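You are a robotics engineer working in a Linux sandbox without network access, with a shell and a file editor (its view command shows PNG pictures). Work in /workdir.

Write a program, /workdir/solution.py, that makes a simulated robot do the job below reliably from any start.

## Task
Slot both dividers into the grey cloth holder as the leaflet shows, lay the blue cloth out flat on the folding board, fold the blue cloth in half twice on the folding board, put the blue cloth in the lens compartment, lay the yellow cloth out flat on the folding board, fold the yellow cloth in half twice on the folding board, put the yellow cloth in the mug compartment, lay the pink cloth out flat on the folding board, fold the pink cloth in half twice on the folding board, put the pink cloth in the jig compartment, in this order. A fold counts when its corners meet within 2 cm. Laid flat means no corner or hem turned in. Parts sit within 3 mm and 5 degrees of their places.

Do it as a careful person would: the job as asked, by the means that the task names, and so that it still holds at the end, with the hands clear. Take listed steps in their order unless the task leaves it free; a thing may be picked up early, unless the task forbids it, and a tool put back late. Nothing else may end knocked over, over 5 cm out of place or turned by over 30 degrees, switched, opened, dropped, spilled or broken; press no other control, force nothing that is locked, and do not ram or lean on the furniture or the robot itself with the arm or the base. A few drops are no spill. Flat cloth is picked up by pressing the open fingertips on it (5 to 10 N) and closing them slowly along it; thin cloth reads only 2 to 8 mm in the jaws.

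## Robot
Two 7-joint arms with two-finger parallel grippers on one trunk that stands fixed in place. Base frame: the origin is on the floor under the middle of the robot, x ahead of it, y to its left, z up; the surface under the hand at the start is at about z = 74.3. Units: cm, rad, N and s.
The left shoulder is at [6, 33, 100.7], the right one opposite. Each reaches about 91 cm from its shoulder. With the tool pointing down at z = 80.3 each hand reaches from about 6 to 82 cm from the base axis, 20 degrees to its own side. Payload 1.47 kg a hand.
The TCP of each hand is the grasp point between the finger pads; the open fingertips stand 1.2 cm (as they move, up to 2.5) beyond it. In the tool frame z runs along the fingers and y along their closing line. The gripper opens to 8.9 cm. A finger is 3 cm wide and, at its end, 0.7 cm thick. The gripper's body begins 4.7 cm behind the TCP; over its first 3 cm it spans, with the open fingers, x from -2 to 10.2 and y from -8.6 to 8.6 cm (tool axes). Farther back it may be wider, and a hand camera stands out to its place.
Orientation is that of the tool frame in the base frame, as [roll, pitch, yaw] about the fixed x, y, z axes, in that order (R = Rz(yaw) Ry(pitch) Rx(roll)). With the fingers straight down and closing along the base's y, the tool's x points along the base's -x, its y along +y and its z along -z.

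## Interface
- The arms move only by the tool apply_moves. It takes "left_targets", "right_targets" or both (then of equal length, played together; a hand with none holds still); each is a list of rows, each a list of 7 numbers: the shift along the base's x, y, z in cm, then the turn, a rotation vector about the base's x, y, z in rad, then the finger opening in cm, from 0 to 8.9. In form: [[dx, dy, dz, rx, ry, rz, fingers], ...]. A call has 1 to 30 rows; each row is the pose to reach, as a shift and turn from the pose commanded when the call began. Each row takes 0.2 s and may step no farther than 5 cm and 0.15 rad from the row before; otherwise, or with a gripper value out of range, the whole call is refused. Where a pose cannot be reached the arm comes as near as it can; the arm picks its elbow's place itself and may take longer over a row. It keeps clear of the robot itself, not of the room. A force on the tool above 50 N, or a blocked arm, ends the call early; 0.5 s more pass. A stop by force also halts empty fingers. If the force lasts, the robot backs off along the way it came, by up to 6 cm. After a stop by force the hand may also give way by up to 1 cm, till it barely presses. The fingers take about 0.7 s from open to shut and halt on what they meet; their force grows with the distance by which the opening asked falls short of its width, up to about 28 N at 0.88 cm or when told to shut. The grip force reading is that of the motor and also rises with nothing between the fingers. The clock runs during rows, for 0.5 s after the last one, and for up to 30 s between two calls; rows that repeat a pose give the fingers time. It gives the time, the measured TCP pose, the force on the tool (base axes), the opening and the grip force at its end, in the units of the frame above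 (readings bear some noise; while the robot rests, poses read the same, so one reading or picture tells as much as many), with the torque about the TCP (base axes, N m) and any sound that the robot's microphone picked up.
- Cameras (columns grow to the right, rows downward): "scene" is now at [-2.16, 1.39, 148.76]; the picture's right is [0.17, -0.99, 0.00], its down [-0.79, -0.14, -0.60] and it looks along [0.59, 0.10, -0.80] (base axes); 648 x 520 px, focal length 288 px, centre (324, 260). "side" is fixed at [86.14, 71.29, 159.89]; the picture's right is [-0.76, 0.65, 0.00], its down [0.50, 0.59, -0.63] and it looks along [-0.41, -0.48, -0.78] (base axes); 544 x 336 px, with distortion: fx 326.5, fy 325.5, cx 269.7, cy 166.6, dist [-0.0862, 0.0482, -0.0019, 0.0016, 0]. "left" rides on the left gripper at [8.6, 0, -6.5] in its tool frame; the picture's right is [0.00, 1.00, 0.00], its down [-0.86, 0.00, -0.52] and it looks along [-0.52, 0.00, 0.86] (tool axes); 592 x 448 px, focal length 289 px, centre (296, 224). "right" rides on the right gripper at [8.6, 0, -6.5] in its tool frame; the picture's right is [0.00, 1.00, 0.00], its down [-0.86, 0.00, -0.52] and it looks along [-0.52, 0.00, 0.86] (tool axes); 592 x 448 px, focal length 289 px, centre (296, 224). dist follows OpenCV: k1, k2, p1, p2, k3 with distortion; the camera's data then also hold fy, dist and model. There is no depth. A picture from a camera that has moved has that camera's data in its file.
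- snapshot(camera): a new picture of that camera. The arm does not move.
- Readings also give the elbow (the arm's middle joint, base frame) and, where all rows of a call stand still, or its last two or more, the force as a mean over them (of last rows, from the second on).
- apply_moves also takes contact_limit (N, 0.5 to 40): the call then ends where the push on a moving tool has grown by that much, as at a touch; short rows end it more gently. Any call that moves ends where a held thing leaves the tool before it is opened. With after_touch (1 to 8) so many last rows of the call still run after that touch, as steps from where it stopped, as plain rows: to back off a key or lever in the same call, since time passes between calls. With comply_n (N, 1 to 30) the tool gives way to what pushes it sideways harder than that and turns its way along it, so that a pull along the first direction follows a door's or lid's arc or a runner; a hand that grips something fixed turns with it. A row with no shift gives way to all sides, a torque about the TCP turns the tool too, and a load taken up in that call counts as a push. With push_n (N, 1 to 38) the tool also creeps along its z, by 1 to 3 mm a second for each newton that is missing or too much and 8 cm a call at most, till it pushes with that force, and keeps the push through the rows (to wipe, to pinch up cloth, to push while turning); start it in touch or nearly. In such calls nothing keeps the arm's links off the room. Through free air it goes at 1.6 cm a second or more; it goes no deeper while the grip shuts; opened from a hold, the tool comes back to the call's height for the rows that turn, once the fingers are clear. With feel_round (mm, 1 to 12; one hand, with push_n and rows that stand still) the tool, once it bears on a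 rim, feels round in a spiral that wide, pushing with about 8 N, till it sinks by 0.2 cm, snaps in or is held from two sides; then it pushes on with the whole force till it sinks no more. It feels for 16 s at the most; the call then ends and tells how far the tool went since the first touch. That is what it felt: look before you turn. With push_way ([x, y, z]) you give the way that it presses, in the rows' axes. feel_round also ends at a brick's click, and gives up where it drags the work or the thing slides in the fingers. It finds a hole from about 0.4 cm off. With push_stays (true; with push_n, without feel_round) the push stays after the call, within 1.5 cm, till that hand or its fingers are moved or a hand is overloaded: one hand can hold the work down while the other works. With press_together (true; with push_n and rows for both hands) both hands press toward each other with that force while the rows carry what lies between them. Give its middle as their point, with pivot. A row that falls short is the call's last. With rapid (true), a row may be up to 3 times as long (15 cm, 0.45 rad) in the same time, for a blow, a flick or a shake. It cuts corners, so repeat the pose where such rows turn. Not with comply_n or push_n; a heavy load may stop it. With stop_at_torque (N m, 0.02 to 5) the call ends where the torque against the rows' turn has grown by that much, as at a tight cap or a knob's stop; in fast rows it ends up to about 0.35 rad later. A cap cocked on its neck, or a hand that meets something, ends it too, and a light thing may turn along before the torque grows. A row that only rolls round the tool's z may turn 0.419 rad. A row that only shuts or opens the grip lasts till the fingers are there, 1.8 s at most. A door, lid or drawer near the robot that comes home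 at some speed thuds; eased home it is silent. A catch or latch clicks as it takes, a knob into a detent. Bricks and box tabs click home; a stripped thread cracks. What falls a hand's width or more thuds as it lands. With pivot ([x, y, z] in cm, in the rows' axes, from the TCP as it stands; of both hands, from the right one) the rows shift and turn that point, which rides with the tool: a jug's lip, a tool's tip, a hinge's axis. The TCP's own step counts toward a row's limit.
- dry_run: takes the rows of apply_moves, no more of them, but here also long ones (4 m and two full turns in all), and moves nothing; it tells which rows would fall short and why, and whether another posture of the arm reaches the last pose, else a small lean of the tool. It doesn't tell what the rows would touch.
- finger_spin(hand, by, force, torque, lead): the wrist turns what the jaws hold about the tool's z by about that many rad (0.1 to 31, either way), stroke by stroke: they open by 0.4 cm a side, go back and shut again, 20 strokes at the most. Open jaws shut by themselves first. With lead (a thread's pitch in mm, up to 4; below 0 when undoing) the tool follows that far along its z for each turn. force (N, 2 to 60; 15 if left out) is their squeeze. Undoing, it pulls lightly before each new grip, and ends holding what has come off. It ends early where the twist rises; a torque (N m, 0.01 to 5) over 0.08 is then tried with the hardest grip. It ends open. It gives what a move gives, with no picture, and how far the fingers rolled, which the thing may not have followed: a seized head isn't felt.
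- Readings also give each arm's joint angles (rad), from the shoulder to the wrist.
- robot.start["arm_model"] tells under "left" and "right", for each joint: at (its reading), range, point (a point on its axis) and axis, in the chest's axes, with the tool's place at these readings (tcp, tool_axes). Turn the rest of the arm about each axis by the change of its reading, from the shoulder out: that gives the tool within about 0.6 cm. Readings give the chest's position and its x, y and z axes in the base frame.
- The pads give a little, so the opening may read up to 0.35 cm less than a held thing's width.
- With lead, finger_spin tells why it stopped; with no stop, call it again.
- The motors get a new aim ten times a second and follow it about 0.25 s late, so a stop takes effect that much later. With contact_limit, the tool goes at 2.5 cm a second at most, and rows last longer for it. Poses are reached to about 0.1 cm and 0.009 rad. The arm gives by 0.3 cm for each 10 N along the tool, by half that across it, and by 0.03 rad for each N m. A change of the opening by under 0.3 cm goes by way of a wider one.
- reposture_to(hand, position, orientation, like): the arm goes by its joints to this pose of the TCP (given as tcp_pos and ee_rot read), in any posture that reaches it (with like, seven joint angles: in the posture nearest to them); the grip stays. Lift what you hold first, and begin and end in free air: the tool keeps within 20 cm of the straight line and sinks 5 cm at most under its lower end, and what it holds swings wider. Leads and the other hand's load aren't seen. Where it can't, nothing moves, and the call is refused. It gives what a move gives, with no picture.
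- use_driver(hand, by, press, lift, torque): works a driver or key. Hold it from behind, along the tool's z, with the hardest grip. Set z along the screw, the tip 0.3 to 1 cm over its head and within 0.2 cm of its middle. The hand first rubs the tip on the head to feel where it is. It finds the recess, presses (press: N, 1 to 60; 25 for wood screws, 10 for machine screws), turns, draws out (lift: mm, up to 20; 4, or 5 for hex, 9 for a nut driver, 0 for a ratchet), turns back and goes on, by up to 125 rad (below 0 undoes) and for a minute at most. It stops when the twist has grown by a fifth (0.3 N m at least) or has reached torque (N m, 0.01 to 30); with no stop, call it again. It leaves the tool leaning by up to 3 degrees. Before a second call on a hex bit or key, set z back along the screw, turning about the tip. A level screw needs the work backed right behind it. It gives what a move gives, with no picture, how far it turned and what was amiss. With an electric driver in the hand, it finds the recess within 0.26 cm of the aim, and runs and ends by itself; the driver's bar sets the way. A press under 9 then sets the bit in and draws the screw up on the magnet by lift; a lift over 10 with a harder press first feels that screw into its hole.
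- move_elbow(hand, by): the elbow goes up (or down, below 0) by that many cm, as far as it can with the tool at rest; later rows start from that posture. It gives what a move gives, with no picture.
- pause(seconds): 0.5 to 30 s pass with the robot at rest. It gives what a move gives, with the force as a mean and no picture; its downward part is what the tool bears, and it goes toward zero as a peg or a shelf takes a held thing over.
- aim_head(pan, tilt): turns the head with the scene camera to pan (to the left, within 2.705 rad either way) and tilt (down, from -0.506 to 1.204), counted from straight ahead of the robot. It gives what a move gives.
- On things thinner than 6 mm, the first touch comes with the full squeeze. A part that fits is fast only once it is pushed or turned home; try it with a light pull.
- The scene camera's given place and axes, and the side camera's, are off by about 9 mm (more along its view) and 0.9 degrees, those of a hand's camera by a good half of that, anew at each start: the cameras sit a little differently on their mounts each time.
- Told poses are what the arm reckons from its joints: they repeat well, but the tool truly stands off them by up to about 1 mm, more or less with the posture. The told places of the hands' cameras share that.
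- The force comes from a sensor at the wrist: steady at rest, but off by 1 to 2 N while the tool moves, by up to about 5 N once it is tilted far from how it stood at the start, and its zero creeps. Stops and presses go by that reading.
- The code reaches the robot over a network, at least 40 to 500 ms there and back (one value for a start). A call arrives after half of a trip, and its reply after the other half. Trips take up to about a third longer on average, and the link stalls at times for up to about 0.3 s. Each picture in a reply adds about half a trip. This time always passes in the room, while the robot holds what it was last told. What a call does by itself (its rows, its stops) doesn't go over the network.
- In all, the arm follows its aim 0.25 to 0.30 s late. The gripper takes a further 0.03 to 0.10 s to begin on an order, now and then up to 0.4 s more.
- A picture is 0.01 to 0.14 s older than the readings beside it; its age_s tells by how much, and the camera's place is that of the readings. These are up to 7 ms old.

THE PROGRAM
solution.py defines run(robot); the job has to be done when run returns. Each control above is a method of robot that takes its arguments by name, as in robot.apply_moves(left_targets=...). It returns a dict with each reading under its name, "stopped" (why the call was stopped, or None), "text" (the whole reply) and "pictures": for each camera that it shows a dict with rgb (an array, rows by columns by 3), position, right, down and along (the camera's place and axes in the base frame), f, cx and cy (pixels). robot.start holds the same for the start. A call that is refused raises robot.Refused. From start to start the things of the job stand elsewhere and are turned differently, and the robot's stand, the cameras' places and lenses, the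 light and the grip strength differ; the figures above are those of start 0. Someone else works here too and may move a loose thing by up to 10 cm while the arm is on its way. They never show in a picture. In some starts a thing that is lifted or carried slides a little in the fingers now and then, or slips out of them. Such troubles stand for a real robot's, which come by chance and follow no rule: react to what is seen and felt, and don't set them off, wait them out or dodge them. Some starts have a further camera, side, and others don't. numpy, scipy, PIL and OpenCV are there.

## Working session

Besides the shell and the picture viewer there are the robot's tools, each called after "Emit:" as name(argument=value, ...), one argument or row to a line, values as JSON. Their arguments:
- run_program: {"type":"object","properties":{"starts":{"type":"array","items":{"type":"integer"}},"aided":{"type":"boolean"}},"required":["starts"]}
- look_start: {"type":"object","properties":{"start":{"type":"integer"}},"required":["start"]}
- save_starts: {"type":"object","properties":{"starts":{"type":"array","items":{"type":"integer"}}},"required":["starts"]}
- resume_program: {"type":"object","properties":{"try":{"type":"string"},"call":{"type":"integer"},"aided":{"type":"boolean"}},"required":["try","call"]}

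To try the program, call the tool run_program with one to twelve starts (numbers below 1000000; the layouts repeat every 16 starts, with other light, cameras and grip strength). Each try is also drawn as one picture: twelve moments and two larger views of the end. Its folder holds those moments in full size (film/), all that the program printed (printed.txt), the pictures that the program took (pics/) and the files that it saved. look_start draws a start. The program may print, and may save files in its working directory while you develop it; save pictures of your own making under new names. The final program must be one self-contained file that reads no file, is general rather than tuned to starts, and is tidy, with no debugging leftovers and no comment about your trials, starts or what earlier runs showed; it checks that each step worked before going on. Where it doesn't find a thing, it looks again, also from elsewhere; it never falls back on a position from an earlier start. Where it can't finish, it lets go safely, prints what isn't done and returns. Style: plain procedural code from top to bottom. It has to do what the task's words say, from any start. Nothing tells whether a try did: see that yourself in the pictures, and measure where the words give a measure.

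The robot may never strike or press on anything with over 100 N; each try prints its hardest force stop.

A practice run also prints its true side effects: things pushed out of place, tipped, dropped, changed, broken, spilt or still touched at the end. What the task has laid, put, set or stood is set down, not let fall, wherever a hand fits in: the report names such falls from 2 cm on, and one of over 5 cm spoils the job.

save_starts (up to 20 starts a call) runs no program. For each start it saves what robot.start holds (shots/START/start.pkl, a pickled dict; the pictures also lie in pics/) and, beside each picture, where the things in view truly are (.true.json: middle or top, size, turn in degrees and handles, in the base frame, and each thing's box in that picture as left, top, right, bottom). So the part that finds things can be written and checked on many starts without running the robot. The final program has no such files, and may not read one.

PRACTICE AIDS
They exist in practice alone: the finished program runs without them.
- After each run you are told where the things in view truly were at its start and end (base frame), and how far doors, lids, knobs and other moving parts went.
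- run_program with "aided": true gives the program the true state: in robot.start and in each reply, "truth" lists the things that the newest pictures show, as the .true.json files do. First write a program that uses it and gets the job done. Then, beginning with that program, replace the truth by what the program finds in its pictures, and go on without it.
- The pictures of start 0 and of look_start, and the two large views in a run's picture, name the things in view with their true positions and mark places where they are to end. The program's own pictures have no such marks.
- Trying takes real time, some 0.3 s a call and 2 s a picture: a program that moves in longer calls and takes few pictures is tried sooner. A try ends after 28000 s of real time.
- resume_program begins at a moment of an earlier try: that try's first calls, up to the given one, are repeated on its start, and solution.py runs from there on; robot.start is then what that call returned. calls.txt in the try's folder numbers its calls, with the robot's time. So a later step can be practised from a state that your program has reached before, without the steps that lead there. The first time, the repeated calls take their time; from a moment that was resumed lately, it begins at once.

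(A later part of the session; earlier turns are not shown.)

View /workdir/view/a.png

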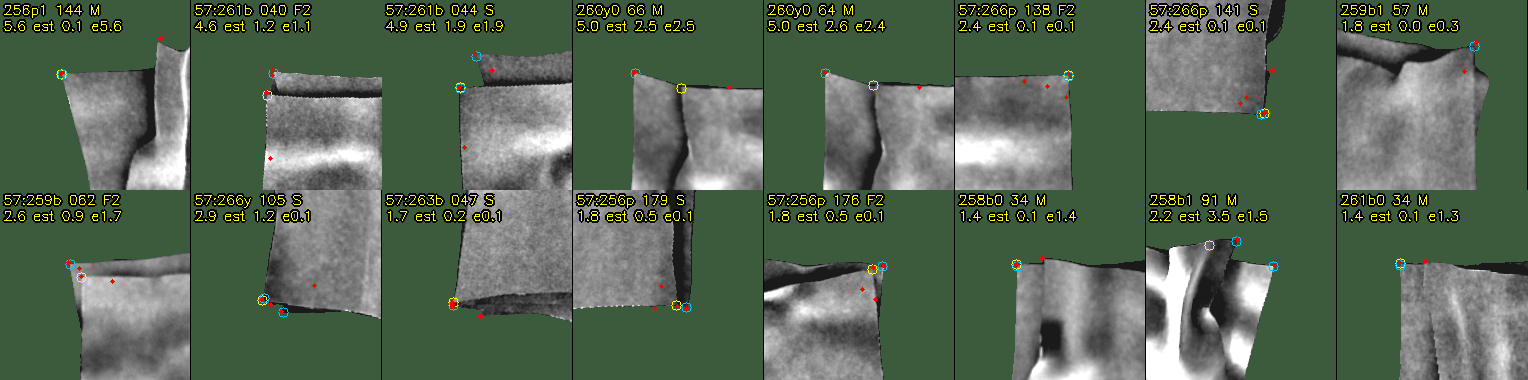

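```bash
cd /workdir && wc -l src/*.py && cat src/00_head.py src/10_motion.py src/40_dividers.py
```

```text
  117 src/00_head.py
  130 src/10_motion.py
   93 src/20_camera.py
  222 src/30_survey.py
  323 src/40_dividers.py
  181 src/45_outline.py
  552 src/50_cloth.py
  303 src/60_fold.py
   41 src/99_run.py
 1962 total
"""Slot two dividers into the cloth holder, then lay out, fold and stow three cloths.

A hand pose is the vector (x, y, z, yaw, lean x, lean y, opening): the place of the shut
fingertips, the direction in which the hand camera stands out, the angle by which the
fingers point away from straight down, and the finger opening. Units are cm, rad and N.
"""
import contextlib
import itertools

import cv2
import numpy as np
from scipy.ndimage import gaussian_filter1d, map_coordinates, maximum_filter1d
from scipy.optimize import least_squares
from scipy.spatial.transform import Rotation

# The robot.
HANDS = ("left", "right")
SIDE = {"left": 1, "right": -1}
OTHER = {"left": "right", "right": "left"}
TIP = 2.45              # shut fingertips beyond the TCP
WIDE = 8.9              # full finger opening
FINGER = 3.0            # width of a finger
FINGER_LINK = 5.5       # the fingers swing on links this long, and so draw back as they open
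HAND_LENGTH = 27.15     # fingertips to wrist, along the tool
WRIST_OFFSET = 7.6      # tool axis to wrist
ARM_LENGTH = 64.9       # shoulder to wrist, stretched
HANDS_APART = 13.0      # least distance between the shut hands
PLATFORM = 16.1         # front edge of the plate that the arms stand on
DOWN = [0, 0, -1]
UP = np.array([0, 0, 1])
CAMERA_AT = np.array([8.6, 0.0, -6.5 - TIP])    # from the fingertips, in tool axes

# The things.
WORK_LEVEL = 74.3       # rough height of the work surface, till it has been touched
BOARD = 32.0
BOARD_THICK = 0.3
CLOTH = 26.0
GRID = 13.23            # spacing of the white lines on the folding board
HOLDER = 34.2
HOLDER_FLOOR = 0.1      # above the top of the board
DIVIDER_LENGTH = 33.8
DIVIDER_THICK = 0.4
DIVIDER_HEIGHT = 4.5
PATIENCE = 6000         # seconds after which no cloth is begun anew
BITE = 4.7              # from a cloth's edge to the inner finger, for a pinch
INSET = 1.6             # from the other edge to the middle of the fingers
HANG = 23.0             # of a cloth, below the fingers that hold its hem
SCOOP_ROLL = 0.62       # of the hand that grips a cloth at the table's edge
SCOOP_DEPTH = 3.15      # from the cloth's edge to those fingertips
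CREEP = 0.9             # of the inner layers towards the open end, as a strip is folded
HOOK_ROLLS = (0.34, 0.26, 0.19, 0.14, 0.1, 0.07, 0.045, 0.02, 0, -0.03)     # of a hand that feels for the top layer
DIP = 0.11              # tilt at which a divider's first end goes into its slot
SLOTS = {"green": np.pi / 2, "orange": 0.0}     # in the leaflet's order, as yaw in the holder
NOTCH = {"green": 1, "orange": -1}              # up or down
SEARCH_PLACES = [(0, 0, 0), (0, 32, 0), (20, 32, 0), (0, 55, 0), (0, -37, 0), (20, 0, 0)]       # round the board
LABELS = {"blue": (-8.6, 8.6, 0), "yellow": (-8.6, -8.6, 0), "pink": (8.6, 8.6, 0)}
HUES = {"blue": (214, 22), "yellow": (46, 15), "pink": (350, 22), "green": (132, 38), "orange": (21, 10)}
TINTS = {"blue": (-1, 0, 1), "yellow": (0.4, 0.6, -1.2), "pink": (1, -1.5, 0.5)}      # weights of red, green, blue


class Unfinished(Exception):
    """A step of the job could not be completed."""


# ---------------------------------------------------------------- geometry

def unit(v):
    return np.asarray(v, float) / max(np.linalg.norm(v), 1e-9)


def heading(angle):
    return np.array([np.cos(angle), np.sin(angle)])


def bearing(v):
    return np.arctan2(v[1], v[0])


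def wrapped(angle, near=0.0, period=2 * np.pi):
    return near + (angle - near + period / 2) % period - period / 2


def from_frame(frame, points):
    """Base coordinates of points given in a level frame (x, y, z, yaw)."""
    return Rotation.from_euler("z", frame[3]).apply(np.array(points, float)) + frame[:3]


def into_frame(frame, points):
    return Rotation.from_euler("z", -frame[3]).apply(np.array(points, float) - frame[:3])


def pose(xy, z, yaw, lean=(0.0, 0.0), opening=0.0):
    return np.array([xy[0], xy[1], z, yaw, lean[0], lean[1], opening], float)


def changed(q, xy=None, z=None, yaw=None, lean=None, opening=None, by=None):
    q = np.array(q, float)
    for where, value in ((slice(0, 2), xy), (2, z), (3, yaw), (slice(4, 6), lean), (6, opening)):
        if value is not None:
            q[where] = value
    if by is not None:
        q[:len(by)] += by
    return q


def tool_axes(q):
    turn = Rotation.from_rotvec([q[5], -q[4], 0]) * Rotation.from_euler("z", q[3])
    return turn.as_matrix() * [1, -1, -1]


def pose_of(tip, axes, near_yaw, opening):
    down = axes[:, 2]
    lean = unit(down[:2]) * np.arctan2(np.hypot(*down[:2]), -down[2])
    out = Rotation.from_rotvec([-lean[1], lean[0], 0]).apply(axes[:, 0].copy())
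    return pose(tip, tip[2], wrapped(bearing(out), near_yaw), lean, opening)


def swung(q, pivot, turn):
    """A pose, turned about a point by a rotation vector."""
    rotation = Rotation.from_rotvec(turn)
    return pose_of(pivot + rotation.apply(q[:3] - pivot), rotation.as_matrix() @ tool_axes(q), q[3] + turn[2], q[6])


def drawn_back(opening):
    """How much shorter the fingers are at an opening than at their longest."""
    return FINGER_LINK - np.sqrt(FINGER_LINK ** 2 - (opening / 2 - 0.9) ** 2)


# ---------------------------------------------------------------- moving

def connect(robot):
    """The record of all that is known of the robot and the things."""
    start = robot.start
    job = {"robot": robot, "pose": {}, "aim": {}, "shoulder": {}, "mount": {}, "slotted": 0}
    job["opening"] = {h: min(start[h + "_opening"], WIDE) for h in HANDS}
    for hand in HANDS:
        joint = np.array(start["arm_model"][hand]["point"][0])
        job["shoulder"][hand] = start["chest position"] + joint @ np.array(start["chest axes"])
    take_readings(job, start)
    return job


def take_readings(job, reply):
    job["reply"] = reply
    for hand in HANDS:
        axes = Rotation.from_euler("xyz", reply[hand + "_ee_rot"]).as_matrix()
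        tip = reply[hand + "_tcp_pos"] + TIP * axes[:, 2]
        near = azimuth(job, hand, tip) + SIDE[hand] * reply[hand + "_joint angles"][6]
        job["pose"][hand] = pose_of(tip, axes, near, job["opening"][hand])
    return reply


def azimuth(job, hand, point):
    """Direction from the shoulder to a point: the yaw at which the wrist is in mid range."""
    return bearing(np.asarray(point)[:2] - job["shoulder"][hand][:2])


def stretch(job, hand, q):
    """Distance from the shoulder to the wrist at a pose."""
    down = tool_axes(q)[:, 2]
    span = q[:3] - HAND_LENGTH * down - job["shoulder"][hand]
    along = span @ down
    return np.hypot(along, np.linalg.norm(span - along * down) - WRIST_OFFSET)


def within_reach(job, hand, q):
    """The pose, leaning no more than the arm needs to get there."""
    q = np.array(q, float)
    for _ in range(25):
        if stretch(job, hand, q) < ARM_LENGTH - 2.5:
            break
        q[4:6] += 0.03 * heading(azimuth(job, hand, q))
    return q


def fell_short(reply):
    return bool(reply["stopped"]) or "out of reach" in reply["text"]


def send(job, rows, **options):
    for hand in rows:
        job["opening"][hand] = rows[hand][-1][6]
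        job["aim"].pop(hand, None)
    targets = {h + "_targets": np.array(rows[h], float).tolist() for h in rows}
    return take_readings(job, job["robot"].apply_moves(**targets, **options))


def row_between(start, end):
    first, last = tool_axes(start), tool_axes(end)
    shift = end[:3] - start[:3] - TIP * (last - first)[:, 2]
    return [*shift, *Rotation.from_matrix(last @ first.T).as_rotvec(), np.clip(end[6], 0, WIDE)]


def commanded(job, hand):
    """The pose that the hand was last told to take, as far as that is known."""
    return job["aim"].get(hand, job["pose"][hand])


def move(job, ways, step=4.3, turn=0.13, hold=0, **options):
    """Take each hand through its poses, in time with the other. True if it got to the end."""
    ways = {h: np.vstack([commanded(job, h), way]) for h, way in ways.items()}
    legs = np.diff(np.array(list(ways.values())), axis=1)
    counts = np.maximum(np.linalg.norm(legs[..., :3], axis=2) / step,
                        np.linalg.norm(legs[..., 3:6], axis=2) / turn).max(axis=0)
    times = [i + k / n for i, n in enumerate(counts.astype(int) + 1) for k in range(1, n + 1)]
    times += times[-1:] * hold
    for part in np.array_split(times, (len(times) + 29) // 30):
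        poses = {h: np.transpose([np.interp(part, range(len(way)), c) for c in way.T]) for h, way in ways.items()}
        rows = {h: [row_between(commanded(job, h), q) for q in poses[h]] for h in ways}
        if fell_short(send(job, rows, **options)):
            return False
        for hand in ways:
            lag = job["pose"][hand] - poses[hand][-1]
            if np.abs(lag[:3]).max() < 0.25 and np.abs(lag[3:6]).max() < 0.025:
                job["aim"][hand] = poses[hand][-1] + 0.4 * lag
    return True


def set_fingers(job, hands, opening, rows=1, **options):
    """Open or shut the fingers evenly over some rows, with the arms at rest."""
    steps = {h: np.linspace(job["opening"][h], opening, rows + 1)[1:] for h in hands}
    return send(job, {h: [[0] * 6 + [w] for w in steps[h]] for h in hands}, **options)


def touch_down(job, hand, lowest, force=3.0, step=0.25):
    """Lower the hand till it meets something. The fingertips' height then, or None."""
    if move(job, {hand: changed(commanded(job, hand), z=lowest)}, step=step, contact_limit=force):
        return None
    return job["pose"][hand][2]


def rise(job, hands, z, **options):
    move(job, {h: changed(commanded(job, h), z=max(z, job["pose"][h][2])) for h in hands}, **options)


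def untwist(job, hand):
    """Bring an arm that has wound itself up back to its plain posture, with the hand where it is."""
    joints, ahead = job["reply"][hand + "_joint angles"], azimuth(job, hand, job["pose"][hand])
    if max(abs(joints[0] - ahead), abs(joints[2]), abs(joints[4])) > 1.2:
        like = [ahead, 0, 0, joints[3], 0, abs(joints[5]), SIDE[hand] * (job["pose"][hand][3] - ahead)]
        with contextlib.suppress(job["robot"].Refused):
            take_readings(job, job["robot"].reposture_to(
                hand=hand, position=job["reply"][hand + "_tcp_pos"], orientation=job["reply"][hand + "_ee_rot"],
                like=[float(angle) for angle in like]))
            job["aim"].pop(hand, None)


# ---------------------------------------------------------------- dividers

def divider_outlines(view, colour, z, slack):
    """Outlines, as if at this height, of what has a divider's colour and about its length."""
    points = level_grid(view["eye"][:2] - (40, 95), view["eye"][:2] + 95, z, 3)
    strength = colourfulness(view, colour) / 0.3
    if colour == "orange":      # its glow tints the table and the dark rack
        strength *= 0.55 * (view["rgb"][..., 0] > 0.33 * np.median(view["rgb"]))
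    strength = cv2.morphologyEx(strength, cv2.MORPH_CLOSE, np.ones((5, 5)))
    for outline in patches(resample(view, strength, points)[0] > 1, 100):
        rough = points[outline[:, 1], outline[:, 0], :2]
        short, long = sorted(cv2.minAreaRect(rough.astype(np.float32))[1])
        if short < 12 and abs(long - DIVIDER_LENGTH) < slack:
            fine = level_grid(rough.min(axis=0) - 1, rough.max(axis=0) + 1, z, 20)
            outline = patches(resample(view, strength, fine)[0] > 1, 0)[0]
            yield fine[outline[:, 1], outline[:, 0], :2]


def find_divider(view, colour, z, slack):
    """The middle and yaw of a divider's top edge, if it is seen whole near this height, or None."""
    for outline in divider_outlines(view, colour, z, slack + 3):
        edge = outline - view["eye"][:2]
        along = np.linalg.svd(edge - edge.mean(axis=0), full_matrices=False)[2][0]
        away = np.array([-along[1], along[0]])
        away *= np.sign(edge.mean(axis=0) @ away)
        u, v = edge @ along, edge @ away
        far = (v > v.mean()) & (np.abs(u - u.mean()) < 13)
        for limit in (0.4, 0.2, 0.1):
            line = np.polyfit(u[far], v[far], 1)
            off = np.abs(np.polyval(line, u) - v)
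            far = (v > v.mean()) & (off < max(limit * slack, np.percentile(off, 5)))
        ends = u[off < 0.4 * slack]
        if far.sum() < 400 or abs(np.ptp(ends) - DIVIDER_LENGTH) > slack:
            continue
        mid = (ends.min() + ends.max()) / 2
        middle = view["eye"][:2] + mid * along + (np.polyval(line, mid) - DIVIDER_THICK / 2) * away
        return np.array([*middle, z, bearing(along + line[0] * away)])
    return None


def divider_view(job, frame, slant=0.17):
    """A close look at a divider, from a little before its face."""
    facing = wrapped(frame[3] + np.pi / 2, azimuth(job, "right", frame), np.pi)
    return look_at(job, "right", frame[:3] - np.append(5 * heading(facing), 0), 30, facing, slant * heading(facing))


def edge_grip(top, yaw, offset, lean, pitch=0.0):
    """The pose that holds an upright divider by its top edge, some way back from its middle."""
    along = np.append(heading(yaw), 0)
    axes = Rotation.from_rotvec(pitch * along).as_matrix() @ tool_axes(pose(top, 0, yaw, lean * along))
    return pose_of(top[:3] - offset * along - [0, 0, 2.6 - lean], axes, yaw, 0)


def plan_divider(job, frame, seat):
    """Hand, grip and seated pose for a divider, with the hand as upright as its reach allows."""
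    def comfortable(hand, q):
        return 21 < stretch(job, hand, q) < ARM_LENGTH - 1.2 and abs(q[3] - azimuth(job, hand, q)) < 2.5

    def yaws(hand, place):
        ahead = azimuth(job, hand, place)
        return sorted((wrapped(place[3] + flip, ahead) for flip in (0, np.pi)), key=lambda yaw: abs(yaw - ahead))

    holds = itertools.product(HANDS, (3.5, 5, 6.5, 8, 9.5), np.arange(0, 0.61, 0.1), np.arange(-8, 9) * 0.03)
    for hand, offset, lean, pitch in sorted(holds, key=lambda h: 3 * SIDE[h[0]] + h[1] / 6 + 2 * h[2] + 90 * h[3] ** 2):
        pairs = itertools.product(yaws(hand, frame), yaws(hand, seat))
        for yaw, seat_yaw in sorted(pairs, key=lambda pair: round(abs(pair[0] - pair[1]) / 1.5)):
            grip, seated = edge_grip(frame, yaw, offset, lean, pitch), edge_grip(seat, seat_yaw, offset, lean)
            if comfortable(hand, grip) and comfortable(hand, dipped(seated, seat, DIP, 0)):
                return hand, grip, seated
    raise Unfinished("it stands out of reach")


def holds_divider(job, hand):
    return abs(job["reply"][hand + "_opening"] - DIVIDER_THICK) < 0.25


def dipped(q, seat, tilt, depth):
    """A seated pose, raised and tipped so that the divider's near end is this deep under the rim."""
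    along = np.append(heading(q[3]), 0)
    corner = seat[:3] - DIVIDER_LENGTH / 2 * along - [0, 0, DIVIDER_HEIGHT]
    return changed(swung(q, corner, tilt * np.cross(along, UP)), by=(0, 0, DIVIDER_HEIGHT - depth))


def fetch_divider(job, hand, grip, seated, seat):
    """Pick the divider up and bring it over its slots. True if it is still held there."""
    park(job, [OTHER[hand]])
    ready = changed(grip, opening=2.4)
    move(job, {hand: [changed(ready, by=(*-4 * heading(azimuth(job, hand, grip)), 11)), changed(ready, by=(0, 0, 4))]})
    if not move(job, {hand: ready}, step=1, contact_limit=6):
        return False
    set_fingers(job, [hand], 0, 3)
    if not holds_divider(job, hand):
        return False
    move(job, {hand: changed(grip, by=(0, 0, 2.5))}, step=0.8)
    along = heading(seated[3])
    offset, lean = (seat - seated[:4])[:2] @ along, seated[4:6] @ along
    over = [edge_grip(seat + [0, 0, 6.5, 0], yaw, offset, lean) for yaw in np.linspace(grip[3], seated[3], 6)]
    move(job, {hand: [changed(grip, z=over[0][2]), *over]}, step=3.5)
    return holds_divider(job, hand)


def pitching_torque(job, hand):
    """The torque on the hand that would turn a held divider in its own plane."""
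    return np.array(job["reply"][hand + "_ft_torque"]) @ tool_axes(job["pose"][hand])[:, 1]


def insert_divider(job, hand, seated, seat):
    """Dip the near end into its slot, keep it against the wall and lower the far end into the other."""
    back = -np.append(heading(seated[3]), 0)
    first = changed(dipped(seated, seat, DIP, 1.1), by=-0.3 * back)
    move(job, {hand: changed(first, by=(0, 0, 2.2))}, step=0.7, hold=2)
    free = pitching_torque(job, hand)
    move(job, {hand: first}, step=0.5, hold=2)
    if abs(pitching_torque(job, hand) - free) > 0.24:
        return False
    if move(job, {hand: changed(first, by=1.2 * back)}, step=0.06, contact_limit=3):
        return False
    shift = (job["pose"][hand] - first)[:3] @ back - 0.3
    level = changed(dipped(seated, seat, 0, 1.3), by=(shift + 0.12) * back)
    move(job, {hand: level}, step=0.2, turn=0.012, push_n=3, push_way=back.tolist())
    level = changed(job["pose"][hand], by=-0.06 * back)
    move(job, {hand: changed(level, z=seated[2] - 0.3)}, step=0.3, comply_n=1.5, contact_limit=12)
    return holds_divider(job, hand) and job["pose"][hand][2] < seated[2] + 0.9


def let_divider_go(job, hand):
    """Open the fingers a little and draw the hand back along them."""
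    set_fingers(job, [hand], np.clip(job["reply"][hand + "_opening"] + 1.2, 2.4, WIDE), 3)
    q = job["pose"][hand]
    move(job, {hand: changed(q, by=-4.5 * tool_axes(q)[:, 2])}, step=1.5)
    rise(job, [hand], job["board"][2] + 13)


def set_on_board(job, hand, middle, yaw, aside, goal_yaw):
    """Carry the divider that is held with this middle and yaw to a place on the board, and set it down."""
    rise(job, [hand], job["board"][2] + 10, step=1)
    place = from_frame(job["board"], [0, aside, 0])
    over = changed(commanded(job, hand), by=place[:2] - middle[:2])
    turn = wrapped(job["board"][3] + goal_yaw - yaw, azimuth(job, hand, place) - over[3], np.pi)
    way = [swung(over, place, angle * UP) for angle in np.linspace(0, turn, 6)]
    move(job, {hand: [*(within_reach(job, hand, q) for q in way), changed(way[-1], z=place[2] + 5.5)]}, step=3.5)
    touch_down(job, hand, place[2] - 1, force=9)


def pressed_home(job, seat):
    """Press on both ends of a divider. True if they are both level with the holder's rim."""
    yaw = wrapped(seat[3] + np.pi / 2, azimuth(job, "right", seat), np.pi)
    rise(job, ["right"], seat[2] + 6)
    for end in (-13, 13):
        over = within_reach(job, "right", pose(seat[:2] + end * heading(seat[3]), seat[2] + 6, yaw))
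        move(job, {"right": [over, changed(over, z=seat[2] + 1.2)]})
        top = touch_down(job, "right", seat[2] - 0.7, force=8)
        rise(job, ["right"], seat[2] + 6)
        if top is None or top > seat[2] + 0.38:
            return False
    return True


def sits_in_slots(job, colour, seat):
    frame = find_divider(divider_view(job, seat), colour, seat[2], 1.5)
    if frame is None:
        return False
    askew = abs(wrapped(frame[3] - seat[3], 0, np.pi)) * DIVIDER_LENGTH / 2
    return abs(into_frame(seat, frame[:3])[1]) + askew < 0.55 and pressed_home(job, frame)


def sight_divider(job, colour):
    """Roughly where a divider is, or None."""
    def finder(view):
        return find_divider(view, colour, job["board"][2] + DIVIDER_HEIGHT, 5)

    park(job)
    frame = head_search(job, finder)
    if frame is None:
        places = from_frame(job["board"], [[16, 0, 0], [16, -20, 0], [16, 20, 0]])
        frame = hand_search(job, finder, [job["holder"][:3], *places])
    return frame


def locate_divider(job, colour):
    """Where a divider stands, from a close look, or None."""
    frame = sight_divider(job, colour)
    for _ in range(3):
        if frame is None:
            break
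        view = divider_view(job, frame)
        close = find_divider(view, colour, frame[2], 1.5)
        if close is not None and np.linalg.norm((close - frame)[:2]) < 5:
            return close
        frame = find_divider(view, colour, frame[2], 5)
    return None


def divider_pose(job, colour, frame):
    """A divider's middle and the directions of its length and its top edge, however it lies near a frame; or None."""
    box = np.array(list(itertools.product((-0.5, 0.5), repeat=3))) * (DIVIDER_LENGTH, DIVIDER_HEIGHT, DIVIDER_THICK)
    ways = heading(frame[3] + bearing(heading(np.arange(24) * np.pi / 12) * [[1], [4]]))
    views = [divider_view(job, frame, slant) for slant in (0.25, -0.05, -0.35)]
    sights = [(view, outline) for view in views for outline in divider_outlines(view, colour, frame[2], 8)]
    if len(sights) < 2:
        return None

    def misfit(x):
        corners = x[:3] + Rotation.from_euler("xyz", x[3:]).apply(box)
        hidden = np.concatenate([(on_level(view, project(view, corners), frame[2])[:, :2] @ ways).max(axis=0)
                                 - (outline @ ways).max(axis=0) for view, outline in sights])
        return np.where(hidden > 0, 0.4 * np.tanh(hidden / 0.4), hidden)

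    fits = [least_squares(misfit, [*frame[:2], frame[2] - 2, roll, 0, frame[3]], loss="soft_l1", f_scale=0.2)
            for roll in (-0.8, 0, 0.8, 1.6)]
    best = min(fits, key=lambda fit: fit.cost).x
    middle, (along, up, _) = best[:3], Rotation.from_euler("xyz", best[3:]).as_matrix().T
    patch = level_grid((-1, 0.7), (1, 1.7), 0, 10)[..., :2] @ [along, up]
    solid = [sum(resample(view, colourfulness(view, colour), middle + side * patch)[0].mean(axis=0).min() for view in views)
             for side in (NOTCH[colour], -NOTCH[colour])]
    return middle, along, up if solid[0] < solid[1] else -up


def grip_across(job, hand, grip):
    """Lower the open fingers on both sides of a divider, to the grip or the ground, and shut them. True if they hold it."""
    park(job, [OTHER[hand]])
    if move(job, {hand: [within_reach(job, hand, changed(grip, by=(0, 0, 14))), changed(grip, by=(0, 0, 6))]}):
        touch_down(job, hand, grip[2], step=0.4)
        set_fingers(job, [hand], 0, 8)
    return job["opening"][hand] == 0 and job["reply"][hand + "_opening"] > 0.15


def between_hands(job):
    """The place across the board that both hands reach well."""
    return np.clip(midline(job), -10, 10)


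def retrieve_divider(job, middle, along, up):
    """Bring a fallen divider on to the board; or, if the fingers have no room beside it, slide it away from the walls."""
    yaw, across = bearing(along), unit(np.cross(UP, along))
    width, height = DIVIDER_THICK + DIVIDER_HEIGHT * np.abs([up @ across, up[2]])

    def room(point):
        gaps = [wall_gap(job, point + s * (width / 2 + 1.2) * across) for s in np.linspace(-1, 1, 9)]
        return min(*gaps, 2.0) if point[2] < job["board"][2] + DIVIDER_HEIGHT else 2.0

    def effort(hand, offset):
        point = middle + offset * along
        return max(np.linalg.norm((point - job["shoulder"][hand])[:2]), 66) + abs(offset) / 6 + SIDE[hand] - 9 * room(point)

    hand, offset = min(itertools.product(HANDS, (0, 4, -4, 7, -7)), key=lambda hold: effort(*hold))
    point, level = middle + offset * along, np.cross(along, np.append(heading(yaw), 0))
    if room(point) < 1.9:
        shift = max((-3.5 * across, 3.5 * across), key=lambda s: wall_gap(job, point + s))
        press = pose(point, point[2] + height / 2, wrapped(yaw + np.pi / 2, azimuth(job, hand, point), np.pi), opening=4)
        slide(job, {hand: [press, changed(press, by=shift)]})
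        return
    grip = pose(point, point[2] - min(height / 2 + 1.1, 2.6 - height / 2), wrapped(yaw, azimuth(job, hand, point), np.pi),
                opening=max(width + 0.8, 2.4))
    if grip_across(job, hand, reaching(job, hand, swung(grip, point, -level))):
        move(job, {hand: within_reach(job, hand, changed(swung(job["pose"][hand], point, level), by=(0, 0, 5)))}, step=1)
        set_on_board(job, hand, middle, yaw, between_hands(job), 0)
    let_divider_go(job, hand)


def stand_up(job, middle, along, up):
    """One hand lifts the flat divider and tips it halfway up; the other takes its top edge and stands it on the board."""
    yaw = wrapped(bearing(along), job["board"][3], np.pi)
    ahead = np.append(heading(yaw), 0)
    taker = "left" if np.cross(ahead, up)[2] > 0 else "right"
    hand, halfway = OTHER[taker], SIDE[taker] * np.pi / 4 * ahead
    if grip_across(job, hand, pose(middle + 3.5 * ahead, job["board"][2] - 1, yaw, opening=DIVIDER_HEIGHT + 1.2)):
        held = changed(job["pose"][hand], by=(0, 0, 7))
        middle = np.append(held[:2] - 3.5 * ahead[:2], job["board"][2] + 7 + DIVIDER_THICK)
        upright = edge_grip(middle + DIVIDER_HEIGHT / 2 * UP, yaw, 3.5, 0.2)
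        way = [swung(changed(upright, by=(0, 0, z), opening=2.4), middle, -halfway) for z in (12, 4, 0)]
        if (move(job, {hand: [held, swung(held, middle, halfway)]}, step=1.5) and move(job, {taker: way[:2]})
                and move(job, {taker: way[2]}, step=1, contact_limit=6)):
            set_fingers(job, [taker], 0, 3)
            snap(job, ["scene", taker], "handover")  #D
        if holds_divider(job, taker):
            hand, held = taker, upright
        let_divider_go(job, OTHER[hand])
        park(job, [OTHER[hand]])
        move(job, {hand: held})
        set_on_board(job, hand, middle, yaw, 0, np.pi / 2)
    let_divider_go(job, hand)


def right_divider(job, colour):
    """If a divider has fallen, stand it up again."""
    for _ in range(6):
        frame = sight_divider(job, colour)
        found = None if frame is None else divider_pose(job, colour, frame)
        if found is None:
            continue
        middle, along, up = found
        log("@pose", rnd(middle), rnd(along), rnd(up)); show(colour + " divider")  #D
        ends = middle + np.outer((-1, 1), DIVIDER_LENGTH / 2 * along)
        height = ends[:, 2].max() - job["board"][2]
        if abs(up[2]) > 0.97 and height < DIVIDER_HEIGHT / 2 + 0.9:
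            return
        if height < 0.9 and np.all(np.abs(on_board(job, ends) - (0, between_hands(job))) < (DIVIDER_LENGTH / 2 + 3, 3)):
            stand_up(job, middle, along, up)
        else:
            retrieve_divider(job, middle, along, up)


def slot_divider(job, colour):
    home = job["holder"] + [0, 0, 0, SLOTS[colour]]
    home[2] = job["level"]["right"] + HOLDER_FLOOR + DIVIDER_HEIGHT
    for aside, askew in ((0, 0), (0, 0), (0, 0), (0, 1), (0, -1), (1, 0), (-1, 0), (0, 0), (0, 0)):
        frame = locate_divider(job, colour)
        if frame is not None:
            seat = home + [*0.25 * aside * heading(home[3] + np.pi / 2), 0, 0.015 * askew]
            hand, grip, seated = plan_divider(job, frame, seat)
            inserted = fetch_divider(job, hand, grip, seated, seat) and insert_divider(job, hand, seated, seat)
            if not inserted and holds_divider(job, hand):
                set_on_board(job, hand, seat, seat[3], 0, np.pi / 2)
            let_divider_go(job, hand)
            park(job, ["left"])
            if inserted and sits_in_slots(job, colour, seat):
                job["slotted"] += 1
                return
        right_divider(job, colour)
    raise Unfinished("it would not go into its slots")
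```

```bash
cd /workdir && cat src/45_outline.py src/99_run.py
```

```text
# ---------------------------------------------------------------- the shape of a cloth

def cross(a, b):
    return a[..., 0] * b[..., 1] - a[..., 1] * b[..., 0]


def area_of(outline):
    return cross(outline, np.roll(outline, -1, axis=0)).sum() / 2


def depth_in(outline, point):
    """How far a point lies inside an outline; below zero outside."""
    return cv2.pointPolygonTest(outline.astype(np.float32), (float(point[0]), float(point[1])), True)


def blurred_within(image, part, blur):
    """The image, blurred with no regard to what lies outside a part of it."""
    return cv2.GaussianBlur(image * part, (0, 0), blur) / (cv2.GaussianBlur(part, (0, 0), blur) + 1e-4)


def cloth_share(view, colour):
    """Per pixel, the part of it that is covered by something of the cloth's colour."""
    sure = colourfulness(view, colour) > (0.45 if colour == "yellow" else 0.25)
    sure = cv2.morphologyEx(sure.astype(np.uint8), cv2.MORPH_OPEN, np.ones((3, 3)))
    tint = cv2.GaussianBlur(view["rgb"].astype(np.float32), (0, 0), 0.6) @ np.float32(TINTS[colour])
    inner, outer = cv2.erode(sure, np.ones((5, 5))), 1 - cv2.dilate(sure, np.ones((7, 7)))
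    high, low = (blurred_within(tint, np.float32(part), 2.5) for part in (inner, outer))
    share = np.clip((tint - low) / np.maximum(high - low, 12), 0, 1)
    return np.where(inner | outer, inner, share).astype(np.float32)


def evenly_spaced(outline):
    """The outline, smoothed, running anticlockwise, with a point every millimetre."""
    outline = gaussian_filter1d(outline[::int(np.sign(area_of(outline)))], 1.5, axis=0, mode="wrap")
    closed = np.vstack([outline, outline[:1]])
    run = np.append(0, np.cumsum(np.linalg.norm(np.diff(closed, axis=0), axis=1)))
    return np.transpose([np.interp(np.arange(0, run[-1], 0.1), run, c) for c in closed.T])


def cloth_outline(view, colour, z):
    """The outline of the cloth as if it lay at this height, or None. Labels and table legs are too slim for it."""
    share = cloth_share(view, colour)
    points = level_grid((5, -110), (110, 100), z, 2)
    covered = (resample(view, share, points)[0] > 0.5).astype(np.uint8)
    depth = cv2.distanceTransform(covered, cv2.DIST_L2, 5) / 2
    if depth.max() < 3.3:
        return None
    parts = cv2.connectedComponents(covered)[1]
    rough = points[(parts == parts.flat[depth.argmax()]) & (depth > 2.2), :2]
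    fine = level_grid(rough.min(axis=0) - 8, rough.max(axis=0) + 8, z, 10)
    outline = patches(resample(view, share, fine)[0] > 0.5, 0)[0]
    return evenly_spaced(fine[outline[:, 1], outline[:, 0], :2])


def fitted_line(points):
    """A point on the best line through these points, its direction along them, and their scatter."""
    middle = points.mean(axis=0)
    way = np.linalg.svd(points - middle, full_matrices=False)[2][0]
    way *= np.sign((points[-1] - points[0]) @ way)
    return middle, way, np.std(cross(points - middle, way))


def stretch_of(outline, first, last):
    return outline.take(range(first, last if last > first else last + len(outline)), axis=0, mode="wrap")


def corners_of(outline):
    """The outline's corners in turn. Their flaw is 0 if sharp and square, and about 1 if doubtful."""
    before, after = outline - np.roll(outline, 25, axis=0), np.roll(outline, -25, axis=0) - outline
    bend = gaussian_filter1d(np.arctan2(cross(before, after), (before * after).sum(axis=1)), 2, mode="wrap")
    found = []
    for i in np.flatnonzero((bend > 0.5) & (bend == maximum_filter1d(bend, 51, mode="wrap"))):
        a, into, rough_a = fitted_line(stretch_of(outline, i - 55, i - 10))
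        b, out, rough_b = fitted_line(stretch_of(outline, i + 10, i + 55))
        place = a + into * cross(b - a, out) / max(cross(into, out), 0.3)
        blunt = np.linalg.norm(stretch_of(outline, i - 15, i + 15) - place, axis=1).min()
        askew = np.arctan2(cross(into, out), into @ out) - np.pi / 2
        flaw = np.linalg.norm([askew / 0.6, blunt / 1.2, rough_a / 0.35, rough_b / 0.35])
        found.append({"index": i, "place": place if blunt < 0.7 else outline[i], "flaw": min(flaw, 1.5)})
    return found


def edges_of(outline):
    """The long stretches between two corners, with a flaw that is low for a whole edge of the cloth."""
    found = []
    for first, last in itertools.permutations(corners_of(outline), 2):
        chord = last["place"] - first["place"]
        between = stretch_of(outline, first["index"], last["index"])
        bulge = np.abs(cross(between - first["place"], unit(chord))).max()
        spare = np.linalg.norm(chord) - CLOTH
        misfit = spare / 1.5 if spare > 0 else min(-spare / 5, 0.7 - spare / 15)
        if HANDS_APART + 3 < np.linalg.norm(chord) and bulge < 6:
            found.append({"ends": (first["place"], last["place"]), "span": np.linalg.norm(chord),
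                          "flaw": np.linalg.norm([first["flaw"], last["flaw"], bulge / 3, misfit])})
    return found


def quadrangle(outline):
    """The four-sided figure that fits an outline: its corners, anticlockwise."""
    box = cv2.boxPoints(cv2.minAreaRect(outline.astype(np.float32)))
    ends = sorted(np.linalg.norm(outline - corner, axis=1).argmin() for corner in box)
    sides = [stretch_of(outline, first, last) for first, last in zip(ends, np.roll(ends, -1))]
    found = []
    for before, after in zip(sides[-1:] + sides[:-1], sides):
        (a, into, _), (b, out, _) = fitted_line(before[-70:][:62]), fitted_line(after[:70][-62:])
        found.append(a + into * cross(b - a, out) / max(cross(into, out), 0.3))
    return np.array(found)


def edge_towards(figure, direction):
    """The figure's corners, beginning with the two of the side that faces a direction."""
    middles = (figure + np.roll(figure, -1, axis=0)) / 2 - figure.mean(axis=0)
    return np.roll(figure, -np.argmax([unit(middle) @ heading(direction) for middle in middles]), axis=0)


def side_lengths(figure):
    return np.linalg.norm(np.roll(figure, -1, axis=0) - figure, axis=1)


def fills(outline, sides, slack):
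    """True if the outline is that of a rectangle with these two sides, or one that is shorter by up to the slack."""
    figure = quadrangle(outline)
    missing = max(-depth_in(outline, corner) for corner in figure)
    spare = np.sort(side_lengths(figure)) - np.repeat(sorted(sides), 2)
    return (area_of(outline) > np.prod(np.subtract(sides, 0.58 * slack)) and missing < slack / 2
            and -slack < spare.min() and spare.max() < slack / 2)


def lies_flat(outline, leeway=0.0):
    """True if the outline is that of the whole cloth, with no corner or hem turned in."""
    box = cv2.boxPoints(cv2.minAreaRect(outline.astype(np.float32)))
    diagonals = [unit(corner - box.mean(axis=0)) for corner in box]
    tips = np.array([outline[(outline @ way).argmax()] for way in diagonals])
    blunt = max(np.ptp(cross(outline[(tip - outline) @ way < 1], way)) for tip, way in zip(tips, diagonals))
    return (area_of(outline) > (0.915 - 0.025 * leeway) * CLOTH ** 2 and blunt < 3.4 + 0.6 * leeway
            and side_lengths(tips).min() > CLOTH - 2.3 - 0.6 * leeway)


def layer_corners(view, colour, place, outward):
    """The corners that show of a folded cloth's layers, near a place where they point in a direction.

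    Those that stick out are tips of the outline. That of the top layer, which comes first, is where two edges meet that
    shade what is below; if it is curled, it is where such an edge crosses the diagonal."""
    points = level_grid(place[:2] - 8, place[:2] + 8, place[2], 15)
    covered = cv2.fillPoly(np.zeros(points.shape[:2], np.float32),
                           patches(resample(view, cloth_share(view, colour), points)[0] > 0.5, 0)[:1], 1)
    inner = cv2.erode(covered, np.ones((3, 3)))
    light = resample(view, np.log(view["rgb"].astype(np.float32).max(axis=2) + 5), points)[0]
    fine, coarse, rim = (np.dstack(np.gradient(image)[::-1]) for image in (
        blurred_within(light, inner, 1.2), blurred_within(light, inner, 3.5), cv2.GaussianBlur(covered, (0, 0), 1.2)))
    grain = np.median(np.append(np.abs(fine - coarse)[inner > 0], 0))
    sharp = np.clip(1 - 1.25 * np.linalg.norm(coarse, axis=2) / (np.linalg.norm(fine, axis=2) + 1e-6), 0, 1)
    shading = np.float32(fine * (sharp * inner)[..., None] / max(0.005, 3 * grain))
    arms = np.zeros((2, *light.shape))
    for (arm, side), askew in itertools.product(zip(arms, (1, -1)), np.linspace(-0.4, 0.4, 13)):
        facing, line = outward + side * np.pi / 4 + askew, np.zeros((101, 101), np.float32)
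        cv2.line(line, (50, 50), np.int32(50.5 + 49 * heading(facing + side * np.pi / 2)), 1)
        edges = np.clip(-(shading + 6 * rim) @ heading(facing), 0, 1)
        np.maximum(arm, cv2.filter2D(edges, -1, line / line.sum()), out=arm)
    disc = cv2.getStructuringElement(cv2.MORPH_ELLIPSE, (15, 15))
    near = np.linalg.norm(points - place, axis=2) < 4.5

    def peaks(image, least):
        return points[near & (image > least) & (image == cv2.dilate(image, np.ones((7, 7)))), :2]

    def set_back(corner):
        steps = np.arange(0.6, 3.6, 1 / 15)
        fan = corner - steps[:, None, None] * [heading(outward + askew) for askew in (-0.25, 0, 0.25)]
        strength = np.linalg.norm(shading, axis=2) * (shading @ heading(outward) < 0)
        met = map_coordinates(strength, 15 * (fan - points[0, 0, :2]).T[::-1], order=1)
        return corner - (np.median(met.max(axis=1)) > 1.7) * np.median(steps[met.argmax(axis=1)]) * heading(outward)

    squares = sorted(peaks(cv2.GaussianBlur(arms.min(axis=0), (0, 0), 1.2), 0.65), key=lambda p: p @ heading(outward))
    return [*map(set_back, squares[:1]), *peaks(covered * cv2.filter2D(1 - covered, -1, disc / disc.sum()), 0.6)]


def gap_between(corners):
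    """How far the farthest two of these corners lie apart."""
    return max((np.linalg.norm(a - b) for a in corners for b in corners), default=CLOTH)


# ---------------------------------------------------------------- the job

def put_away(job, colour):
    """Lay a cloth out, fold it twice and stow it. After a step that did not come out well, begin it anew."""
    for attempt in range(8):
        DBG["round"] = attempt; variants(job, colour, attempt); stage("L", colour)  #D
        outline = lay_out(job, colour, attempt > 0)
        stage("F1", colour)  #D
        side = fold_once(job, colour, outline, attempt)
        stage("F2", colour)  #D
        outline = None if side is None else fold_again(job, colour, side, attempt)
        stage("S", colour)  #D
        if outline is not None and stow(job, colour, outline, side, attempt):
            return
    raise Unfinished("its folds would not come out well")


def let_all_go(job):
    """Set down whatever a hand still holds, open the fingers and take the hands up."""
    for hand in HANDS:
        if job["opening"][hand] == 0 and job["reply"][hand + "_opening"] > 0.02:
            touch_down(job, hand, WORK_LEVEL + 1.5, step=0.5)
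        set_fingers(job, [hand], min(job["reply"][hand + "_opening"] + 2, WIDE), 3)
        rise(job, [hand], WORK_LEVEL + 20, step=2)


def run(robot):
    job = connect(robot)
    steps = [(f"slot the {colour} divider", slot_divider, colour) for colour in SLOTS]
    steps += [(f"lay out, fold and stow the {colour} cloth", put_away, colour) for colour in LABELS]
    try:
        survey(job)
        while steps:
            _, step, colour = steps[0]
            step(job, colour)
            steps.pop(0)
        park(job)
    except (Unfinished, robot.Refused) as trouble:
        log("@FAIL", trouble)  #D
        let_all_go(job)
        print(f"Stopped, as {trouble}. Not done: " + "; ".join(text for text, _, _ in steps))
```

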